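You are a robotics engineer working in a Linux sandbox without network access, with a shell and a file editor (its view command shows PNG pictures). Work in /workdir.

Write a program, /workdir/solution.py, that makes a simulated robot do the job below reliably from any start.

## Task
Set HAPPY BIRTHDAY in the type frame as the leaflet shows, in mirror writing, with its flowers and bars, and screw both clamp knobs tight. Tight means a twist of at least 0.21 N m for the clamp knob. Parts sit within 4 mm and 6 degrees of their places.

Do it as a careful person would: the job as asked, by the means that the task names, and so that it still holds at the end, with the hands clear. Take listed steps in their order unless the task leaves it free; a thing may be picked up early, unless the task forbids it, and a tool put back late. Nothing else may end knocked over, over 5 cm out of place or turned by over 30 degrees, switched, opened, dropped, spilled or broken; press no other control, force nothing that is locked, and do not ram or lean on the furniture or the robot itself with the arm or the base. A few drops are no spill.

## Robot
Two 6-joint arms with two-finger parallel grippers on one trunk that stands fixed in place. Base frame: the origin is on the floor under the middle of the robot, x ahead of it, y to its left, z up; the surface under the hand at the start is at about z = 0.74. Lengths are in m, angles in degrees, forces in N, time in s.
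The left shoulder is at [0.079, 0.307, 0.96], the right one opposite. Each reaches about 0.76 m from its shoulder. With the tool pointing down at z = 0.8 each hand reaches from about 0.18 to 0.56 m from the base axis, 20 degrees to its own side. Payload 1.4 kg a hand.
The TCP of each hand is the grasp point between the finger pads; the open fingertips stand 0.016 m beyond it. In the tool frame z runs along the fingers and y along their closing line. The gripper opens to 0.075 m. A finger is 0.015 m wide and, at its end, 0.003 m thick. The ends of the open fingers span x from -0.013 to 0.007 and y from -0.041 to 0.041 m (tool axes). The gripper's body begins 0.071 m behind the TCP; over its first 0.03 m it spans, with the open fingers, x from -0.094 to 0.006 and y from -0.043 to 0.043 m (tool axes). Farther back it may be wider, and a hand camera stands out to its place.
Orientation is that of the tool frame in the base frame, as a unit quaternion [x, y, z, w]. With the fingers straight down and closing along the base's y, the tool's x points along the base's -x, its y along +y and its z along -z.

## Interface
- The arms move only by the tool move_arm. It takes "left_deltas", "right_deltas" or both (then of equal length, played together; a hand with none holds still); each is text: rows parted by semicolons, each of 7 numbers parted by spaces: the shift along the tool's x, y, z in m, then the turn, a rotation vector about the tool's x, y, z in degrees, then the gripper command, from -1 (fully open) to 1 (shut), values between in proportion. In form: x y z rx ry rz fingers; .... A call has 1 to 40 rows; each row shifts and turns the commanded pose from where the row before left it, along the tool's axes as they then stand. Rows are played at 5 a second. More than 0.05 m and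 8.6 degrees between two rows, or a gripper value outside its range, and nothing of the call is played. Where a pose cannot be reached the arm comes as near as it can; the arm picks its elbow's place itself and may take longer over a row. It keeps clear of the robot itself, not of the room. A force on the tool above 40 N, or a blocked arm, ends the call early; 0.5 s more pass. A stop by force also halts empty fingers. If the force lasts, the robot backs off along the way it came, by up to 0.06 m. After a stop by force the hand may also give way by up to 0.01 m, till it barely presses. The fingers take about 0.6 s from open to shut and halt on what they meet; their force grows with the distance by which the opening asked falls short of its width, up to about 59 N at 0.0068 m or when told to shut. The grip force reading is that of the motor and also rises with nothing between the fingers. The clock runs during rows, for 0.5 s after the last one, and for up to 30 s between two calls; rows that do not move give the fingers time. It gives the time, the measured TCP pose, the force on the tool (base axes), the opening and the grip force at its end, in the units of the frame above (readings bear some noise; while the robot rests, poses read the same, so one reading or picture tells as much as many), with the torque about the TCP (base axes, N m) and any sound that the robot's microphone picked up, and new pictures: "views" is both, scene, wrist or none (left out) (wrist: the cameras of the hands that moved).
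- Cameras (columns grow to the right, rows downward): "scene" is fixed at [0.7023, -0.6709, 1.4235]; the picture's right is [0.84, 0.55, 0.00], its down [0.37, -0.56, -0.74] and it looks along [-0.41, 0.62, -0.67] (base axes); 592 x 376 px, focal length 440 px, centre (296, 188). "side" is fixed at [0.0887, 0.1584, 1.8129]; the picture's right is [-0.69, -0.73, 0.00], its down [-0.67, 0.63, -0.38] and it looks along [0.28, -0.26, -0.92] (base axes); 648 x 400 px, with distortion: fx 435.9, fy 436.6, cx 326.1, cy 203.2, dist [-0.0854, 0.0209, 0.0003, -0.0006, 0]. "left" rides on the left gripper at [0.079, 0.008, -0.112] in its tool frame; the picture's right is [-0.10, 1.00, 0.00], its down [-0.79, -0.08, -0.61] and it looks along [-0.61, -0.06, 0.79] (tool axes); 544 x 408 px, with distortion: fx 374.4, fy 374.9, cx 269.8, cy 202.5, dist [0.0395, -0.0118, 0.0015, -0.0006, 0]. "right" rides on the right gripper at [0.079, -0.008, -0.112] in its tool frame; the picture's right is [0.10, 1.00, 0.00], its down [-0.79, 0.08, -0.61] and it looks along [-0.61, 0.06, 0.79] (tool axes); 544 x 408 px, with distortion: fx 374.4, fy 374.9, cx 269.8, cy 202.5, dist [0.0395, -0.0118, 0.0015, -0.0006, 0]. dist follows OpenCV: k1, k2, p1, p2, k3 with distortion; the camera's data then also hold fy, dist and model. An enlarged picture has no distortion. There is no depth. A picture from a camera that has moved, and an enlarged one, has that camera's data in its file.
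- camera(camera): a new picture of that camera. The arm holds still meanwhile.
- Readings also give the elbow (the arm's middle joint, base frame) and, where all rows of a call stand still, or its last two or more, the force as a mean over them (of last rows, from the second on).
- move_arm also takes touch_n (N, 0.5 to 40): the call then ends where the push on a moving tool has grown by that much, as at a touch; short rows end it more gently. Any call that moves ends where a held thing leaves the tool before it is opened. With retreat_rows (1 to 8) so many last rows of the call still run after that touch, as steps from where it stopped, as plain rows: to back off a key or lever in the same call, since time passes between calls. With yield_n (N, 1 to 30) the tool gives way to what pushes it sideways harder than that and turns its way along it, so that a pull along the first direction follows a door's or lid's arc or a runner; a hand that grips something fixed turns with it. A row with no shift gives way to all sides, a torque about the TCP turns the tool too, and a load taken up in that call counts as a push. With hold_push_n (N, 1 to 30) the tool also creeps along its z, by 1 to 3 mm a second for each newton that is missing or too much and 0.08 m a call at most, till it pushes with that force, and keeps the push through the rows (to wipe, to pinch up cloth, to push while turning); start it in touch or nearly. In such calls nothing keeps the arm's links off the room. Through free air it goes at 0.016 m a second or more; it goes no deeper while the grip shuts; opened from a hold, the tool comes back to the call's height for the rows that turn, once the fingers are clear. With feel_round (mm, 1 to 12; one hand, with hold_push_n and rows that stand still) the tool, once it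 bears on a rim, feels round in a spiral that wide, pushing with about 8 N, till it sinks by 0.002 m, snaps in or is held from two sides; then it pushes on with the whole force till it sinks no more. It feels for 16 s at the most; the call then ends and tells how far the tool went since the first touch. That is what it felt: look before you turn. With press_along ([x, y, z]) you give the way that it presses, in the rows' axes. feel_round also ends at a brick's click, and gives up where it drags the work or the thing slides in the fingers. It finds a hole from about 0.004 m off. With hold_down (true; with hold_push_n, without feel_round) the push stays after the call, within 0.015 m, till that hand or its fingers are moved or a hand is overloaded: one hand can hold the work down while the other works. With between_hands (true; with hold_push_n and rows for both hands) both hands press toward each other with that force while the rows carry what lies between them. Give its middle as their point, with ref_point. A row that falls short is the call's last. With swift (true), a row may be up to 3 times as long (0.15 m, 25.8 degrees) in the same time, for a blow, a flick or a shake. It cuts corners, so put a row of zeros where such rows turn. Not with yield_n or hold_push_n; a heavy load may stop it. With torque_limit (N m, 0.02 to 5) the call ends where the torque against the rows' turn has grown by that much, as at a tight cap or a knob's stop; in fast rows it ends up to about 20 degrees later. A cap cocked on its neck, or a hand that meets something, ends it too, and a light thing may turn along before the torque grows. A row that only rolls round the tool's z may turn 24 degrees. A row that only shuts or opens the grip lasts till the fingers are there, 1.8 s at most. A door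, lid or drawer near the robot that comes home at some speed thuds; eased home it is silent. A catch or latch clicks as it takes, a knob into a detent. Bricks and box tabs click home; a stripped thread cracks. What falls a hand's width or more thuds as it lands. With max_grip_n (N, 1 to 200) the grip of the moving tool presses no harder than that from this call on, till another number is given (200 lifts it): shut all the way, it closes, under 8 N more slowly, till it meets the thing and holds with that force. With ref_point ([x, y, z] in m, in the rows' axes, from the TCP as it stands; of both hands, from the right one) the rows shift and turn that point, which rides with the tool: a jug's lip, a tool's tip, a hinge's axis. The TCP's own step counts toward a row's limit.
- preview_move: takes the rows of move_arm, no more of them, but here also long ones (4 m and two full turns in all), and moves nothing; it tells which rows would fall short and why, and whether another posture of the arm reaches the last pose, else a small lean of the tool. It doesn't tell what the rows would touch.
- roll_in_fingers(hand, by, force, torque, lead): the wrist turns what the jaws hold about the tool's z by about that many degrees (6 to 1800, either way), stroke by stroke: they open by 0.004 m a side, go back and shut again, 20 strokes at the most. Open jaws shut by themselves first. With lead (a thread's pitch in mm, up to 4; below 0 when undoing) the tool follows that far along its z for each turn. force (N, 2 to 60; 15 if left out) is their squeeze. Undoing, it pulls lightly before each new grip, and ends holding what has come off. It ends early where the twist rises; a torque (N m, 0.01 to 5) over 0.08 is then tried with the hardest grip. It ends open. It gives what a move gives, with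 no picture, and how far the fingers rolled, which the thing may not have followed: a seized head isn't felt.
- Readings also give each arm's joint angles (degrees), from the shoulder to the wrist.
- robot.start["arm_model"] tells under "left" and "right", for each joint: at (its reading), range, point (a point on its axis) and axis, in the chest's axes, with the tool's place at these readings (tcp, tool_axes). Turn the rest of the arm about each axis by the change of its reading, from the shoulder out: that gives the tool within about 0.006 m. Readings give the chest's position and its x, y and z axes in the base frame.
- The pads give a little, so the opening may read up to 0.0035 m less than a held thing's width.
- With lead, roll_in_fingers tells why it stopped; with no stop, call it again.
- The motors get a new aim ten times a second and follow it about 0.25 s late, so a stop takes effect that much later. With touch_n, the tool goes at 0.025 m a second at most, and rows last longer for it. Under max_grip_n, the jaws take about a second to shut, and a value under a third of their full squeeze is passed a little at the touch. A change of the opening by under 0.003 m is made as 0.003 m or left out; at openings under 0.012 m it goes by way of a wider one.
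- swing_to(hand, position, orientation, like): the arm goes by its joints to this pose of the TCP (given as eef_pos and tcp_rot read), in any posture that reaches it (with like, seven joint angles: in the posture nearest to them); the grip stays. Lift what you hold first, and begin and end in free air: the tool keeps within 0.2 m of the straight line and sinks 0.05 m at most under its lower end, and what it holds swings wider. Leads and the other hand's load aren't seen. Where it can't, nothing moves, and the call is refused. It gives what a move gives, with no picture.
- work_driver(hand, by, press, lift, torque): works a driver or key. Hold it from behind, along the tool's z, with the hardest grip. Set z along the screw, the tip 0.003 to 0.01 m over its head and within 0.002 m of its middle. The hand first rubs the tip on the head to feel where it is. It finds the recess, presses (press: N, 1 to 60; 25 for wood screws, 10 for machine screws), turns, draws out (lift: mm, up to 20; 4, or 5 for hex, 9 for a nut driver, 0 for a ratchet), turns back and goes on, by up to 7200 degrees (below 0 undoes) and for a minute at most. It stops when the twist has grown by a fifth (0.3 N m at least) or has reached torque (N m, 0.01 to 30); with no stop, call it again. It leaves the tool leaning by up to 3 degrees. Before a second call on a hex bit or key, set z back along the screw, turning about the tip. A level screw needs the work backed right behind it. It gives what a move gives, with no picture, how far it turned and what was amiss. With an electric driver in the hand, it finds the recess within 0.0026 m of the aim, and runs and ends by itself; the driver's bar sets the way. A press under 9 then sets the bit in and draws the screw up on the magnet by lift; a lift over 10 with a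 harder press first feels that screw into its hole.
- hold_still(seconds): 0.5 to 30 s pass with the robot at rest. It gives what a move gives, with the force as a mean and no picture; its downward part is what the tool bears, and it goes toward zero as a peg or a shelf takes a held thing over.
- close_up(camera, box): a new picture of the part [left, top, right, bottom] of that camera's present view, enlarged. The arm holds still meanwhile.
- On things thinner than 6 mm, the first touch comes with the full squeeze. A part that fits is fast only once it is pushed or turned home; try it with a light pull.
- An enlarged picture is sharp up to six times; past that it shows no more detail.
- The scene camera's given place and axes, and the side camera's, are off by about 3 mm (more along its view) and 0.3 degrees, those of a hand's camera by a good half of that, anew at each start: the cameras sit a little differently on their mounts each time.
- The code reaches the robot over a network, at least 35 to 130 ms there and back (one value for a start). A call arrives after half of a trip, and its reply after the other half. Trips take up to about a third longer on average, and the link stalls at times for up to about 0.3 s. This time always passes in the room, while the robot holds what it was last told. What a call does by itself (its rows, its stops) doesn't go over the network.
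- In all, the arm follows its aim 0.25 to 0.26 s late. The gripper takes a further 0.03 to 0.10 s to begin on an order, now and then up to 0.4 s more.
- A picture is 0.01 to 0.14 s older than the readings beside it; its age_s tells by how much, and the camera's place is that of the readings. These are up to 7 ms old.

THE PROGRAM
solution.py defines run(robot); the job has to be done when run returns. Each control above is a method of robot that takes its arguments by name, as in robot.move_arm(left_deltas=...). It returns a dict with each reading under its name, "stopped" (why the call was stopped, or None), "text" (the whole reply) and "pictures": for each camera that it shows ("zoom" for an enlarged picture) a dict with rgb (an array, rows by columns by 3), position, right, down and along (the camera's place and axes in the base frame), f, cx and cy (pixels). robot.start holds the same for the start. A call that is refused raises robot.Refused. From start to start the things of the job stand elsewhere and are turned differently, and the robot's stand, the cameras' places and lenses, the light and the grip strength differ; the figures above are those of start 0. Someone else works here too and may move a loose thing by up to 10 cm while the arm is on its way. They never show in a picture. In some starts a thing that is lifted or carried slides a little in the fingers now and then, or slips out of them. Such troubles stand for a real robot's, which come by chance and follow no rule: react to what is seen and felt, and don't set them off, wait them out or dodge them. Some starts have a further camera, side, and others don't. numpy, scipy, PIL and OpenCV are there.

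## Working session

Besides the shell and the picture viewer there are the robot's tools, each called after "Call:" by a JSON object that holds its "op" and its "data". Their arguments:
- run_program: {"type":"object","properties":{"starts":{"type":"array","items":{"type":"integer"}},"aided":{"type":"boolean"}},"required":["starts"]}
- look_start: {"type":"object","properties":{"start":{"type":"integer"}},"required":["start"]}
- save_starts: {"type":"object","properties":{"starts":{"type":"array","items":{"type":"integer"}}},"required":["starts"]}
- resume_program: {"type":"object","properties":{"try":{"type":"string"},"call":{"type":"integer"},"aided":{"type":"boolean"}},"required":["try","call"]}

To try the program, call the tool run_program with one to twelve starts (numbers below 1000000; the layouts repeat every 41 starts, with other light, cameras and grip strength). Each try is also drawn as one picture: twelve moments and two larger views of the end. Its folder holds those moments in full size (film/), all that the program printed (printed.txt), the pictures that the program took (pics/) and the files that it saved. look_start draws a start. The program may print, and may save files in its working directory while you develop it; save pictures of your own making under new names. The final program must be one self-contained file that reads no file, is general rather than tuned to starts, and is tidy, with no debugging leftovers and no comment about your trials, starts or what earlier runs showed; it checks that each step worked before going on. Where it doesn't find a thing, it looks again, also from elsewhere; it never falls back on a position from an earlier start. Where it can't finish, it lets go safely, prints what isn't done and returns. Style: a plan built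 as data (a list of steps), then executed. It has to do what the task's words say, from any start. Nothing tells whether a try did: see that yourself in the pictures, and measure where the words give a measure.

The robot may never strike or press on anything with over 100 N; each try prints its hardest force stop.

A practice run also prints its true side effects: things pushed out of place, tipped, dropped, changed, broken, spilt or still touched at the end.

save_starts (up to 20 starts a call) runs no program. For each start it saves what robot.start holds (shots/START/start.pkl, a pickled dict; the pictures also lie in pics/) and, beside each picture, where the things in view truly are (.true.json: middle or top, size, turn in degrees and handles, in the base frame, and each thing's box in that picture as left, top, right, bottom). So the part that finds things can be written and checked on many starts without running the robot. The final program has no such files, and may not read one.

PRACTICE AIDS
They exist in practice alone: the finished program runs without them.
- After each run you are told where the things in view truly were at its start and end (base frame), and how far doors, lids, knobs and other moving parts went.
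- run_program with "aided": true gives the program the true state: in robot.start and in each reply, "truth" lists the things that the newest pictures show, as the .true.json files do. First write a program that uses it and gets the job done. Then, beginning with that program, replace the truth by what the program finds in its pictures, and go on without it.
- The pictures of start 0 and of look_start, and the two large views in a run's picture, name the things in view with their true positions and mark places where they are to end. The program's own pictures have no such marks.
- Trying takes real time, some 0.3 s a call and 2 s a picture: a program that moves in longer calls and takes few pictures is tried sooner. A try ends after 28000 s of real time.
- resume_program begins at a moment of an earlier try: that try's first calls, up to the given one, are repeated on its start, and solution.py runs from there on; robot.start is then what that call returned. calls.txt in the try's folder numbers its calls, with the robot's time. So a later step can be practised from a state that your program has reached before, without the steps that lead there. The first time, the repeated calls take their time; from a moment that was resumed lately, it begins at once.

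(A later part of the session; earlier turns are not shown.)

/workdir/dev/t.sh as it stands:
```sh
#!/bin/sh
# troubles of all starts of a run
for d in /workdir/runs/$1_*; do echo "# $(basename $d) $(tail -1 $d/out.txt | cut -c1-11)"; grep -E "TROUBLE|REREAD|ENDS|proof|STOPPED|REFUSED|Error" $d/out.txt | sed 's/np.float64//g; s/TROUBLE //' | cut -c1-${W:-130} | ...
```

Call:
{"op": "run_program", "data": {"starts": [70,65,71,55,56,57,59,60]}}

```text
start 70: the program ran to its end; ended at 1860 s after 983 calls; force stops 0; side effects: none; picture: runs/047_start70/film.png
truly, at the start (base frame, m): flower type block middle [0.361, -0.049, 0.752], turned -22.0 degrees; letter h type block middle [0.548, -0.311, 0.752], turned -42.0 degrees; letter a type block middle [0.411, 0.203, 0.752], turned -173.0 degrees; letter p type block middle [0.351, 0.259, 0.752], turned 178.0 degrees; letter p type block middle [0.457, -0.204, 0.752], turned -30.0 degrees; letter y type block middle [0.676, 0.304, 0.752], turned 39.0 degrees; flower type block middle [0.449, 0.34, 0.752], turned -74.0 degrees; letter b type block middle [0.434, 0.404, 0.752], turned 19.0 degrees; letter i type block middle [0.386, 0.112, 0.752], turned 127.0 degrees; letter r type block middle [0.407, 0.26, 0.752], turned 167.0 degrees; letter t type block middle [0.604, -0.354, 0.752], turned 22.0 degrees; letter h type block middle [0.483, 0.268, 0.752], turned 100.0 degrees; letter d type block middle [0.358, -0.175, 0.752], turned 98.0 degrees; letter a type block middle [0.578, 0.244, 0.752], turned 107.0 degrees; letter y type block middle [0.555, -0.207, 0.752], turned -93.0 degrees; spacing bar middle [0.598, 0.433, 0.747], turned 113.0 degrees
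truly, at the end (base frame, m): flower type block middle [0.558, -0.018, 0.758], turned -90.0 degrees; letter h type block middle [0.51, 0.051, 0.758], turned 90.0 degrees; letter a type block middle [0.558, 0.029, 0.758], turned -90.0 degrees; letter p type block middle [0.558, 0.051, 0.758], turned -90.0 degrees; letter p type block middle [0.558, 0.07, 0.758], turned -90.0 degrees; letter y type block middle [0.558, 0.091, 0.758], turned -90.0 degrees; flower type block middle [0.558, 0.116, 0.758], turned 90.0 degrees; letter b type block middle [0.51, -0.022, 0.758], turned -90.0 degrees; letter i type block middle [0.51, -0.006, 0.758], turned 90.0 degrees; letter r type block middle [0.51, 0.011, 0.758], turned -90.0 degrees; letter t type block middle [0.51, 0.031, 0.758], turned -90.0 degrees; letter h type block middle [0.558, 0.006, 0.758], turned 90.0 degrees; letter d type block middle [0.51, 0.072, 0.758], turned -90.0 degrees; letter a type block middle [0.51, 0.095, 0.758], turned -90.0 degrees; letter y type block middle [0.51, 0.119, 0.758], turned -90.0 degrees; spacing bar middle [0.582, 0.05, 0.753], turned 90.0 degrees
The type is set and both knobs are tight.
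1590 s

start 65: the program ran to its end; ended at 1520 s after 844 calls; force stops 0; side effects: none; picture: runs/047_start65/film.png
truly, at the start (base frame, m): flower type block middle [0.388, 0.088, 0.752], turned -95.0 degrees; letter h type block middle [0.62, -0.062, 0.752], turned 101.0 degrees; letter a type block middle [0.678, 0.201, 0.752], turned 92.0 degrees; letter p type block middle [0.68, 0.065, 0.752], turned -126.0 degrees; letter p type block middle [0.475, -0.209, 0.752], turned -31.0 degrees; letter y type block middle [0.36, 0.291, 0.752], turned 16.0 degrees; flower type block middle [0.333, 0.441, 0.752], turned -126.0 degrees; letter b type block middle [0.621, 0.062, 0.752], turned 174.0 degrees; letter i type block middle [0.355, -0.27, 0.752], turned 22.0 degrees; letter r type block middle [0.653, 0.139, 0.752], turned -92.0 degrees; letter t type block middle [0.337, 0.076, 0.752], turned 12.0 degrees; letter h type block middle [0.462, 0.255, 0.752], turned 133.0 degrees; letter d type block middle [0.462, -0.076, 0.752], turned -147.0 degrees; letter a type block middle [0.468, 0.329, 0.752], turned 172.0 degrees; letter y type block middle [0.336, -0.07, 0.752], turned -127.0 degrees; spacing bar middle [0.553, 0.346, 0.747], turned 90.0 degrees
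truly, at the end (base frame, m): flower type block middle [0.558, 0.032, 0.758], turned -90.0 degrees; letter h type block middle [0.51, 0.101, 0.758], turned -90.0 degrees; letter a type block middle [0.51, 0.145, 0.758], turned -90.0 degrees; letter p type block middle [0.558, 0.12, 0.758], turned -90.0 degrees; letter p type block middle [0.558, 0.101, 0.758], turned -90.0 degrees; letter y type block middle [0.51, 0.168, 0.758], turned -90.0 degrees; flower type block middle [0.558, 0.167, 0.758], turned 90.0 degrees; letter b type block middle [0.51, 0.028, 0.758], turned -90.0 degrees; letter i type block middle [0.51, 0.044, 0.758], turned 90.0 degrees; letter r type block middle [0.51, 0.061, 0.758], turned -90.0 degrees; letter t type block middle [0.51, 0.081, 0.758], turned -90.0 degrees; letter h type block middle [0.558, 0.056, 0.758], turned 90.0 degrees; letter d type block middle [0.51, 0.122, 0.758], turned -90.0 degrees; letter a type block middle [0.558, 0.079, 0.758], turned -90.0 degrees; letter y type block middle [0.558, 0.141, 0.758], turned -90.0 degrees; spacing bar middle [0.534, 0.099, 0.753], turned 90.0 degrees
The type is set and both knobs are tight.
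1300 s

start 71: the program ran to its end; ended at 1706 s after 896 calls; force stops 0; side effects: none; picture: runs/047_start71/film.png
truly, at the start (base frame, m): flower type block middle [0.478, -0.306, 0.752], turned 161.0 degrees; letter h type block middle [0.341, 0.088, 0.752], turned 119.0 degrees; letter a type block middle [0.412, 0.262, 0.752], turned 136.0 degrees; letter p type block middle [0.351, -0.023, 0.752], turned 158.0 degrees; letter p type block middle [0.363, -0.292, 0.752], turned 177.0 degrees; letter y type block middle [0.352, 0.161, 0.752], turned 29.0 degrees; flower type block middle [0.508, 0.529, 0.752], turned 112.0 degrees; letter b type block middle [0.359, 0.221, 0.752], turned -67.0 degrees; letter i type block middle [0.625, -0.048, 0.752], turned -33.0 degrees; letter r type block middle [0.671, 0.094, 0.752], turned -31.0 degrees; letter t type block middle [0.525, -0.16, 0.752], turned 15.0 degrees; letter h type block middle [0.389, 0.394, 0.752], turned 167.0 degrees; letter d type block middle [0.469, -0.071, 0.752], turned 172.0 degrees; letter a type block middle [0.686, 0.275, 0.752], turned 86.0 degrees; letter y type block middle [0.582, -0.093, 0.752], turned -172.0 degrees; spacing bar middle [0.567, 0.313, 0.747], turned -91.0 degrees
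truly, at the end (base frame, m): flower type block middle [0.558, 0.167, 0.758], turned -90.0 degrees; letter h type block middle [0.558, 0.056, 0.758], turned 90.0 degrees; letter a type block middle [0.558, 0.079, 0.758], turned -90.0 degrees; letter p type block middle [0.558, 0.101, 0.758], turned -90.0 degrees; letter p type block middle [0.558, 0.12, 0.758], turned -90.0 degrees; letter y type block middle [0.558, 0.141, 0.758], turned -90.0 degrees; flower type block middle [0.558, 0.032, 0.758], turned -90.0 degrees; letter b type block middle [0.51, 0.028, 0.758], turned -90.0 degrees; letter i type block middle [0.51, 0.044, 0.758], turned -90.0 degrees; letter r type block middle [0.51, 0.061, 0.758], turned -90.0 degrees; letter t type block middle [0.51, 0.081, 0.758], turned -90.0 degrees; letter h type block middle [0.51, 0.101, 0.758], turned 90.0 degrees; letter d type block middle [0.51, 0.122, 0.758], turned -90.0 degrees; letter a type block middle [0.51, 0.145, 0.758], turned -90.0 degrees; letter y type block middle [0.51, 0.169, 0.758], turned -90.0 degrees; spacing bar middle [0.534, 0.1, 0.753], turned 90.0 degrees
The type is set and both knobs are tight.
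1432 s

start 55: the program ran to its end; ended at 1546 s after 817 calls; force stops 0; side effects: none; picture: runs/047_start55/film.png
truly, at the start (base frame, m): flower type block middle [0.608, -0.391, 0.752], turned 157.0 degrees; letter h type block middle [0.418, -0.211, 0.752], turned 141.0 degrees; letter a type block middle [0.27, -0.025, 0.752], turned -175.0 degrees; letter p type block middle [0.489, -0.406, 0.752], turned -138.0 degrees; letter p type block middle [0.228, -0.216, 0.752], turned 27.0 degrees; letter y type block middle [0.231, 0.105, 0.752], turned -26.0 degrees; flower type block middle [0.279, 0.253, 0.752], turned -9.0 degrees; letter b type block middle [0.465, 0.316, 0.752], turned 41.0 degrees; letter i type block middle [0.223, -0.136, 0.752], turned -66.0 degrees; letter r type block middle [0.31, 0.384, 0.752], turned 111.0 degrees; letter t type block middle [0.227, -0.287, 0.752], turned -66.0 degrees; letter h type block middle [0.307, 0.308, 0.752], turned 174.0 degrees; letter d type block middle [0.444, -0.291, 0.752], turned -5.0 degrees; letter a type block middle [0.58, -0.075, 0.752], turned 85.0 degrees; letter y type block middle [0.583, -0.005, 0.752], turned 118.0 degrees; spacing bar middle [0.542, 0.168, 0.747], turned 175.0 degrees
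truly, at the end (base frame, m): flower type block middle [0.458, -0.118, 0.758], turned -90.0 degrees; letter h type block middle [0.458, -0.094, 0.758], turned -90.0 degrees; letter a type block middle [0.458, -0.071, 0.758], turned -90.0 degrees; letter p type block middle [0.458, -0.049, 0.758], turned -90.0 degrees; letter p type block middle [0.458, -0.03, 0.758], turned -90.0 degrees; letter y type block middle [0.458, -0.009, 0.758], turned -90.0 degrees; flower type block middle [0.458, 0.017, 0.758], turned -90.0 degrees; letter b type block middle [0.41, -0.122, 0.758], turned -90.0 degrees; letter i type block middle [0.41, -0.106, 0.758], turned 90.0 degrees; letter r type block middle [0.41, -0.089, 0.758], turned -90.0 degrees; letter t type block middle [0.41, -0.069, 0.758], turned -90.0 degrees; letter h type block middle [0.41, -0.049, 0.758], turned 90.0 degrees; letter d type block middle [0.41, -0.028, 0.758], turned -90.0 degrees; letter a type block middle [0.41, -0.005, 0.758], turned -90.0 degrees; letter y type block middle [0.41, 0.02, 0.758], turned -90.0 degrees; spacing bar middle [0.482, -0.051, 0.753], turned 90.0 degrees
The type is set and both knobs are tight.
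1313 s

start 56: the program ran to its end; ended at 1453 s after 777 calls; force stops 0; side effects: none; picture: runs/047_start56/film.png
truly, at the start (base frame, m): flower type block middle [0.359, -0.4, 0.752], turned 25.0 degrees; letter h type block middle [0.351, -0.237, 0.752], turned 5.0 degrees; letter a type block middle [0.262, 0.352, 0.752], turned 96.0 degrees; letter p type block middle [0.44, -0.291, 0.752], turned -122.0 degrees; letter p type block middle [0.229, -0.194, 0.752], turned 45.0 degrees; letter y type block middle [0.424, 0.182, 0.752], turned -18.0 degrees; flower type block middle [0.229, 0.211, 0.752], turned -10.0 degrees; letter b type block middle [0.296, 0.079, 0.752], turned 165.0 degrees; letter i type block middle [0.491, -0.32, 0.752], turned 91.0 degrees; letter r type block middle [0.303, 0.283, 0.752], turned -124.0 degrees; letter t type block middle [0.334, -0.156, 0.752], turned 144.0 degrees; letter h type block middle [0.234, 0.084, 0.752], turned -18.0 degrees; letter d type block middle [0.524, -0.167, 0.752], turned 29.0 degrees; letter a type block middle [0.32, 0.207, 0.752], turned -152.0 degrees; letter y type block middle [0.277, -0.018, 0.752], turned 166.0 degrees; spacing bar middle [0.547, 0.113, 0.747], turned 97.0 degrees
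truly, at the end (base frame, m): flower type block middle [0.458, -0.018, 0.758], turned 90.0 degrees; letter h type block middle [0.458, 0.006, 0.758], turned 90.0 degrees; letter a type block middle [0.458, 0.029, 0.758], turned -90.0 degrees; letter p type block middle [0.458, 0.07, 0.758], turned -90.0 degrees; letter p type block middle [0.458, 0.051, 0.758], turned -90.0 degrees; letter y type block middle [0.458, 0.091, 0.758], turned -90.0 degrees; flower type block middle [0.458, 0.117, 0.758], turned -90.0 degrees; letter b type block middle [0.41, -0.022, 0.758], turned -90.0 degrees; letter i type block middle [0.41, -0.006, 0.758], turned -90.0 degrees; letter r type block middle [0.41, 0.011, 0.758], turned -90.0 degrees; letter t type block middle [0.41, 0.031, 0.758], turned -90.0 degrees; letter h type block middle [0.41, 0.051, 0.758], turned -90.0 degrees; letter d type block middle [0.41, 0.072, 0.758], turned -90.0 degrees; letter a type block middle [0.41, 0.095, 0.758], turned -90.0 degrees; letter y type block middle [0.41, 0.119, 0.758], turned -90.0 degrees; spacing bar middle [0.434, 0.049, 0.753], turned 90.0 degrees
The type is set and both knobs are tight.
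1230 s

start 57: the program ran to its end; ended at 895 s after 473 calls; force stops 0; side effects: none; picture: runs/047_start57/film.png
truly, at the start (base frame, m): flower type block middle [0.417, -0.278, 0.752], turned -39.0 degrees; letter h type block middle [0.394, -0.17, 0.752], turned -17.0 degrees; letter a type block middle [0.277, 0.112, 0.752], turned 92.0 degrees; letter p type block middle [0.282, -0.098, 0.752], turned 150.0 degrees; letter p type block middle [0.344, -0.152, 0.752], turned 3.0 degrees; letter y type block middle [0.342, 0.391, 0.752], turned 157.0 degrees; flower type block middle [0.315, 0.262, 0.752], turned 125.0 degrees; letter b type block middle [0.404, 0.488, 0.752], turned 22.0 degrees; letter i type block middle [0.61, 0.111, 0.752], turned -180.0 degrees; letter r type block middle [0.326, 0.472, 0.752], turned -105.0 degrees; letter t type block middle [0.324, -0.233, 0.752], turned 149.0 degrees; letter h type block middle [0.577, 0.282, 0.752], turned 160.0 degrees; letter d type block middle [0.59, -0.167, 0.752], turned 76.0 degrees; letter a type block middle [0.343, 0.19, 0.752], turned 143.0 degrees; letter y type block middle [0.612, -0.089, 0.752], turned 84.0 degrees; spacing bar middle [0.365, 0.336, 0.747], turned 180.0 degrees
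truly, at the end (base frame, m): flower type block middle [0.508, 0.167, 0.758], turned 90.0 degrees; letter h type block middle [0.394, -0.17, 0.752], turned -17.0 degrees; letter a type block middle [0.508, 0.08, 0.758], turned -90.0 degrees; letter p type block middle [0.508, 0.12, 0.758], turned -90.0 degrees; letter p type block middle [0.508, 0.101, 0.758], turned -90.0 degrees; letter y type block middle [0.508, 0.141, 0.758], turned -90.0 degrees; flower type block middle [0.508, 0.032, 0.758], turned 90.0 degrees; letter b type block middle [0.404, 0.488, 0.752], turned 22.0 degrees; letter i type block middle [0.61, 0.111, 0.752], turned -180.0 degrees; letter r type block middle [0.326, 0.472, 0.752], turned -105.0 degrees; letter t type block middle [0.324, -0.233, 0.752], turned 149.0 degrees; letter h type block middle [0.508, 0.057, 0.758], turned 90.0 degrees; letter d type block middle [0.59, -0.167, 0.752], turned 76.0 degrees; letter a type block middle [0.343, 0.19, 0.752], turned 143.0 degrees; letter y type block middle [0.612, -0.089, 0.752], turned 84.0 degrees; spacing bar middle [0.484, 0.081, 0.759], turned 90.0 degrees
Stopped: the fingers did not close on the bar. Not done: lay spacing bar 2; close up the first row; set B of B
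797 s

start 59: the program ran to its end; ended at 1525 s after 814 calls; force stops 0; side effects: none; picture: runs/047_start59/film.png
truly, at the start (base frame, m): flower type block middle [0.393, -0.114, 0.752], turned 170.0 degrees; letter h type block middle [0.407, -0.178, 0.752], turned -42.0 degrees; letter a type block middle [0.346, 0.251, 0.752], turned -170.0 degrees; letter p type block middle [0.314, 0.118, 0.752], turned 154.0 degrees; letter p type block middle [0.47, -0.19, 0.752], turned 17.0 degrees; letter y type block middle [0.311, 0.065, 0.752], turned 61.0 degrees; flower type block middle [0.505, 0.34, 0.752], turned -176.0 degrees; letter b type block middle [0.598, 0.185, 0.752], turned -140.0 degrees; letter i type block middle [0.276, -0.097, 0.752], turned 39.0 degrees; letter r type block middle [0.403, 0.295, 0.752], turned 142.0 degrees; letter t type block middle [0.52, -0.055, 0.752], turned 53.0 degrees; letter h type block middle [0.313, 0.324, 0.752], turned 15.0 degrees; letter d type block middle [0.3, -0.023, 0.752], turned 47.0 degrees; letter a type block middle [0.703, 0.352, 0.752], turned -52.0 degrees; letter y type block middle [0.489, -0.308, 0.752], turned -49.0 degrees; spacing bar middle [0.595, 0.408, 0.747], turned -100.0 degrees
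truly, at the end (base frame, m): flower type block middle [0.508, 0.166, 0.758], turned 90.0 degrees; letter h type block middle [0.46, 0.101, 0.758], turned 90.0 degrees; letter a type block middle [0.46, 0.145, 0.758], turned -90.0 degrees; letter p type block middle [0.508, 0.101, 0.758], turned -90.0 degrees; letter p type block middle [0.508, 0.12, 0.758], turned -90.0 degrees; letter y type block middle [0.508, 0.141, 0.758], turned -90.0 degrees; flower type block middle [0.508, 0.032, 0.758], turned 90.0 degrees; letter b type block middle [0.46, 0.028, 0.758], turned -90.0 degrees; letter i type block middle [0.46, 0.044, 0.758], turned 90.0 degrees; letter r type block middle [0.46, 0.061, 0.758], turned -90.0 degrees; letter t type block middle [0.46, 0.081, 0.758], turned -90.0 degrees; letter h type block middle [0.508, 0.056, 0.758], turned -90.0 degrees; letter d type block middle [0.46, 0.122, 0.758], turned -90.0 degrees; letter a type block middle [0.508, 0.079, 0.758], turned -90.0 degrees; letter y type block middle [0.46, 0.169, 0.758], turned -90.0 degrees; spacing bar middle [0.484, 0.099, 0.753], turned 90.0 degrees
The type is set and both knobs are tight.
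1283 s

start 60: the program ran to its end; ended at 1521 s after 826 calls; force stops 0; side effects: none; picture: runs/047_start60/film.png
truly, at the start (base frame, m): flower type block middle [0.747, -0.296, 0.752], turned -161.0 degrees; letter h type block middle [0.428, -0.226, 0.752], turned 87.0 degrees; letter a type block middle [0.352, 0.157, 0.752], turned 69.0 degrees; letter p type block middle [0.625, -0.365, 0.752], turned -2.0 degrees; letter p type block middle [0.398, -0.347, 0.752], turned -56.0 degrees; letter y type block middle [0.342, 0.073, 0.752], turned -136.0 degrees; flower type block middle [0.632, 0.095, 0.752], turned 49.0 degrees; letter b type block middle [0.593, -0.109, 0.752], turned -161.0 degrees; letter i type block middle [0.284, -0.091, 0.752], turned -124.0 degrees; letter r type block middle [0.332, -0.041, 0.752], turned 66.0 degrees; letter t type block middle [0.289, -0.281, 0.752], turned 152.0 degrees; letter h type block middle [0.421, 0.21, 0.752], turned -161.0 degrees; letter d type block middle [0.326, -0.141, 0.752], turned 115.0 degrees; letter a type block middle [0.341, 0.012, 0.752], turned -171.0 degrees; letter y type block middle [0.466, -0.296, 0.752], turned 4.0 degrees; spacing bar middle [0.555, 0.148, 0.747], turned -66.0 degrees
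truly, at the end (base frame, m): flower type block middle [0.508, -0.118, 0.758], turned -90.0 degrees; letter h type block middle [0.508, -0.094, 0.758], turned 90.0 degrees; letter a type block middle [0.46, -0.005, 0.758], turned -90.0 degrees; letter p type block middle [0.508, -0.03, 0.758], turned -90.0 degrees; letter p type block middle [0.508, -0.049, 0.758], turned -90.0 degrees; letter y type block middle [0.508, -0.009, 0.758], turned -90.0 degrees; flower type block middle [0.508, 0.016, 0.758], turned 90.0 degrees; letter b type block middle [0.46, -0.122, 0.758], turned -90.0 degrees; letter i type block middle [0.46, -0.106, 0.758], turned -90.0 degrees; letter r type block middle [0.46, -0.089, 0.758], turned -90.0 degrees; letter t type block middle [0.46, -0.069, 0.758], turned -90.0 degrees; letter h type block middle [0.46, -0.049, 0.758], turned 90.0 degrees; letter d type block middle [0.46, -0.028, 0.758], turned -90.0 degrees; letter a type block middle [0.508, -0.071, 0.758], turned -90.0 degrees; letter y type block middle [0.46, 0.019, 0.758], turned -90.0 degrees; spacing bar middle [0.532, -0.051, 0.753], turned -90.0 degrees
The type is set and both knobs are tight.
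1309 s
```

```bash
cd /workdir; ls; wc -l src/*; N=60 W=200 sh dev/t.sh 047 2>&1 | tail -60
```

```text
dev
pics
runs
shots
solution.py
src
start0
tmp
   184 src/a_geo.py
   216 src/b_shapes.py
   480 src/c_vision.py
   442 src/d_world.py
   274 src/e_arm.py
   441 src/f_plan.py
   662 src/g_job.py
  2699 total
# 047_start55  814  1539 
 814  1539 proof [('Y', (-0.2), (1.7), (0.1)), ('*', (-0.2), (1.5), (0.0))] []
# 047_start56  774  1446 
 157   308 set P of *HAPPY* the P is not where it was 
 774  1446 proof [] []
# 047_start57  467   885 
  41    84 STOPPED move_arm stopped in row 6 (left hand): the held thing left the tool; the commanded pose is now the measured one
  41    84 lay spacing bar 1 the bar slipped from the fingers 
 240   406 set * of *HAPPY* the * does not go down 
   0     0 ENDS bar [ 0.013 -0.    -0.001] 0.9444444444444444 0.9696969696969697 1.0 0.25 68 64
 329   573 lay spacing bar 2 the bar does not lie flat in the frame 
 350   620 lay spacing bar 2 the fingers did not close on the bar 
 372   665 lay spacing bar 2 the fingers did not close on the bar 
 393   709 lay spacing bar 2 the fingers did not close on the bar 
 417   770 lay spacing bar 2 the fingers did not close on the bar 
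 438   818 lay spacing bar 2 the fingers did not close on the bar 
 467   885 lay spacing bar 2 the fingers did not close on the bar 
# 047_start59  811  1518 
 540   932 lay the clamp bar the clamp is not where it was 
 811  1518 proof [] []
# 047_start60  823  1512 
   0     0 ENDS clamp [-0.018 -0.003  0.001] 0.6538461538461539 0.8148148148148148 1.0 0.25 17 22
 263   436 set * of *HAPPY* the * is not where it was 
 823  1512 proof [] []
# 047_start65  841  1513 
 841  1513 proof [] []
# 047_start70  980  1851 
   0     0 ENDS bar [-0.019  0.    -0.002] 0.8 0.8589743589743589 0.875 0.25 56 67
   0     0 ENDS bar [-0.032  0.005 -0.001] 0.664 0.9444444444444444 1.0 0.0 83 102
   0     0 ENDS bar [-0.049 -0.006 -0.011] 0.4117647058823529 0.9120879120879121 0.75 0.33333333333333337 28 83
   0     0 ENDS bar [-0.002 -0.006 -0.012] 0.7096774193548387 0.9120879120879121 1.0 0.33333333333333337 66 83
   0     0 ENDS bar [ 0.021 -0.    -0.   ] 0.7142857142857143 0.9655172413793104 1.0 0.0 10 28
 980  1851 proof [] []
# 047_start71  893  1699 
   0     0 ENDS clamp [-0.009  0.001  0.001] 0.6126760563380281 0.7101449275362319 0.9090909090909091 0.2727272727272727 87 98
 238   444 set P of *HAPPY* the P is not where it was 
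 893  1699 proof [] []
```

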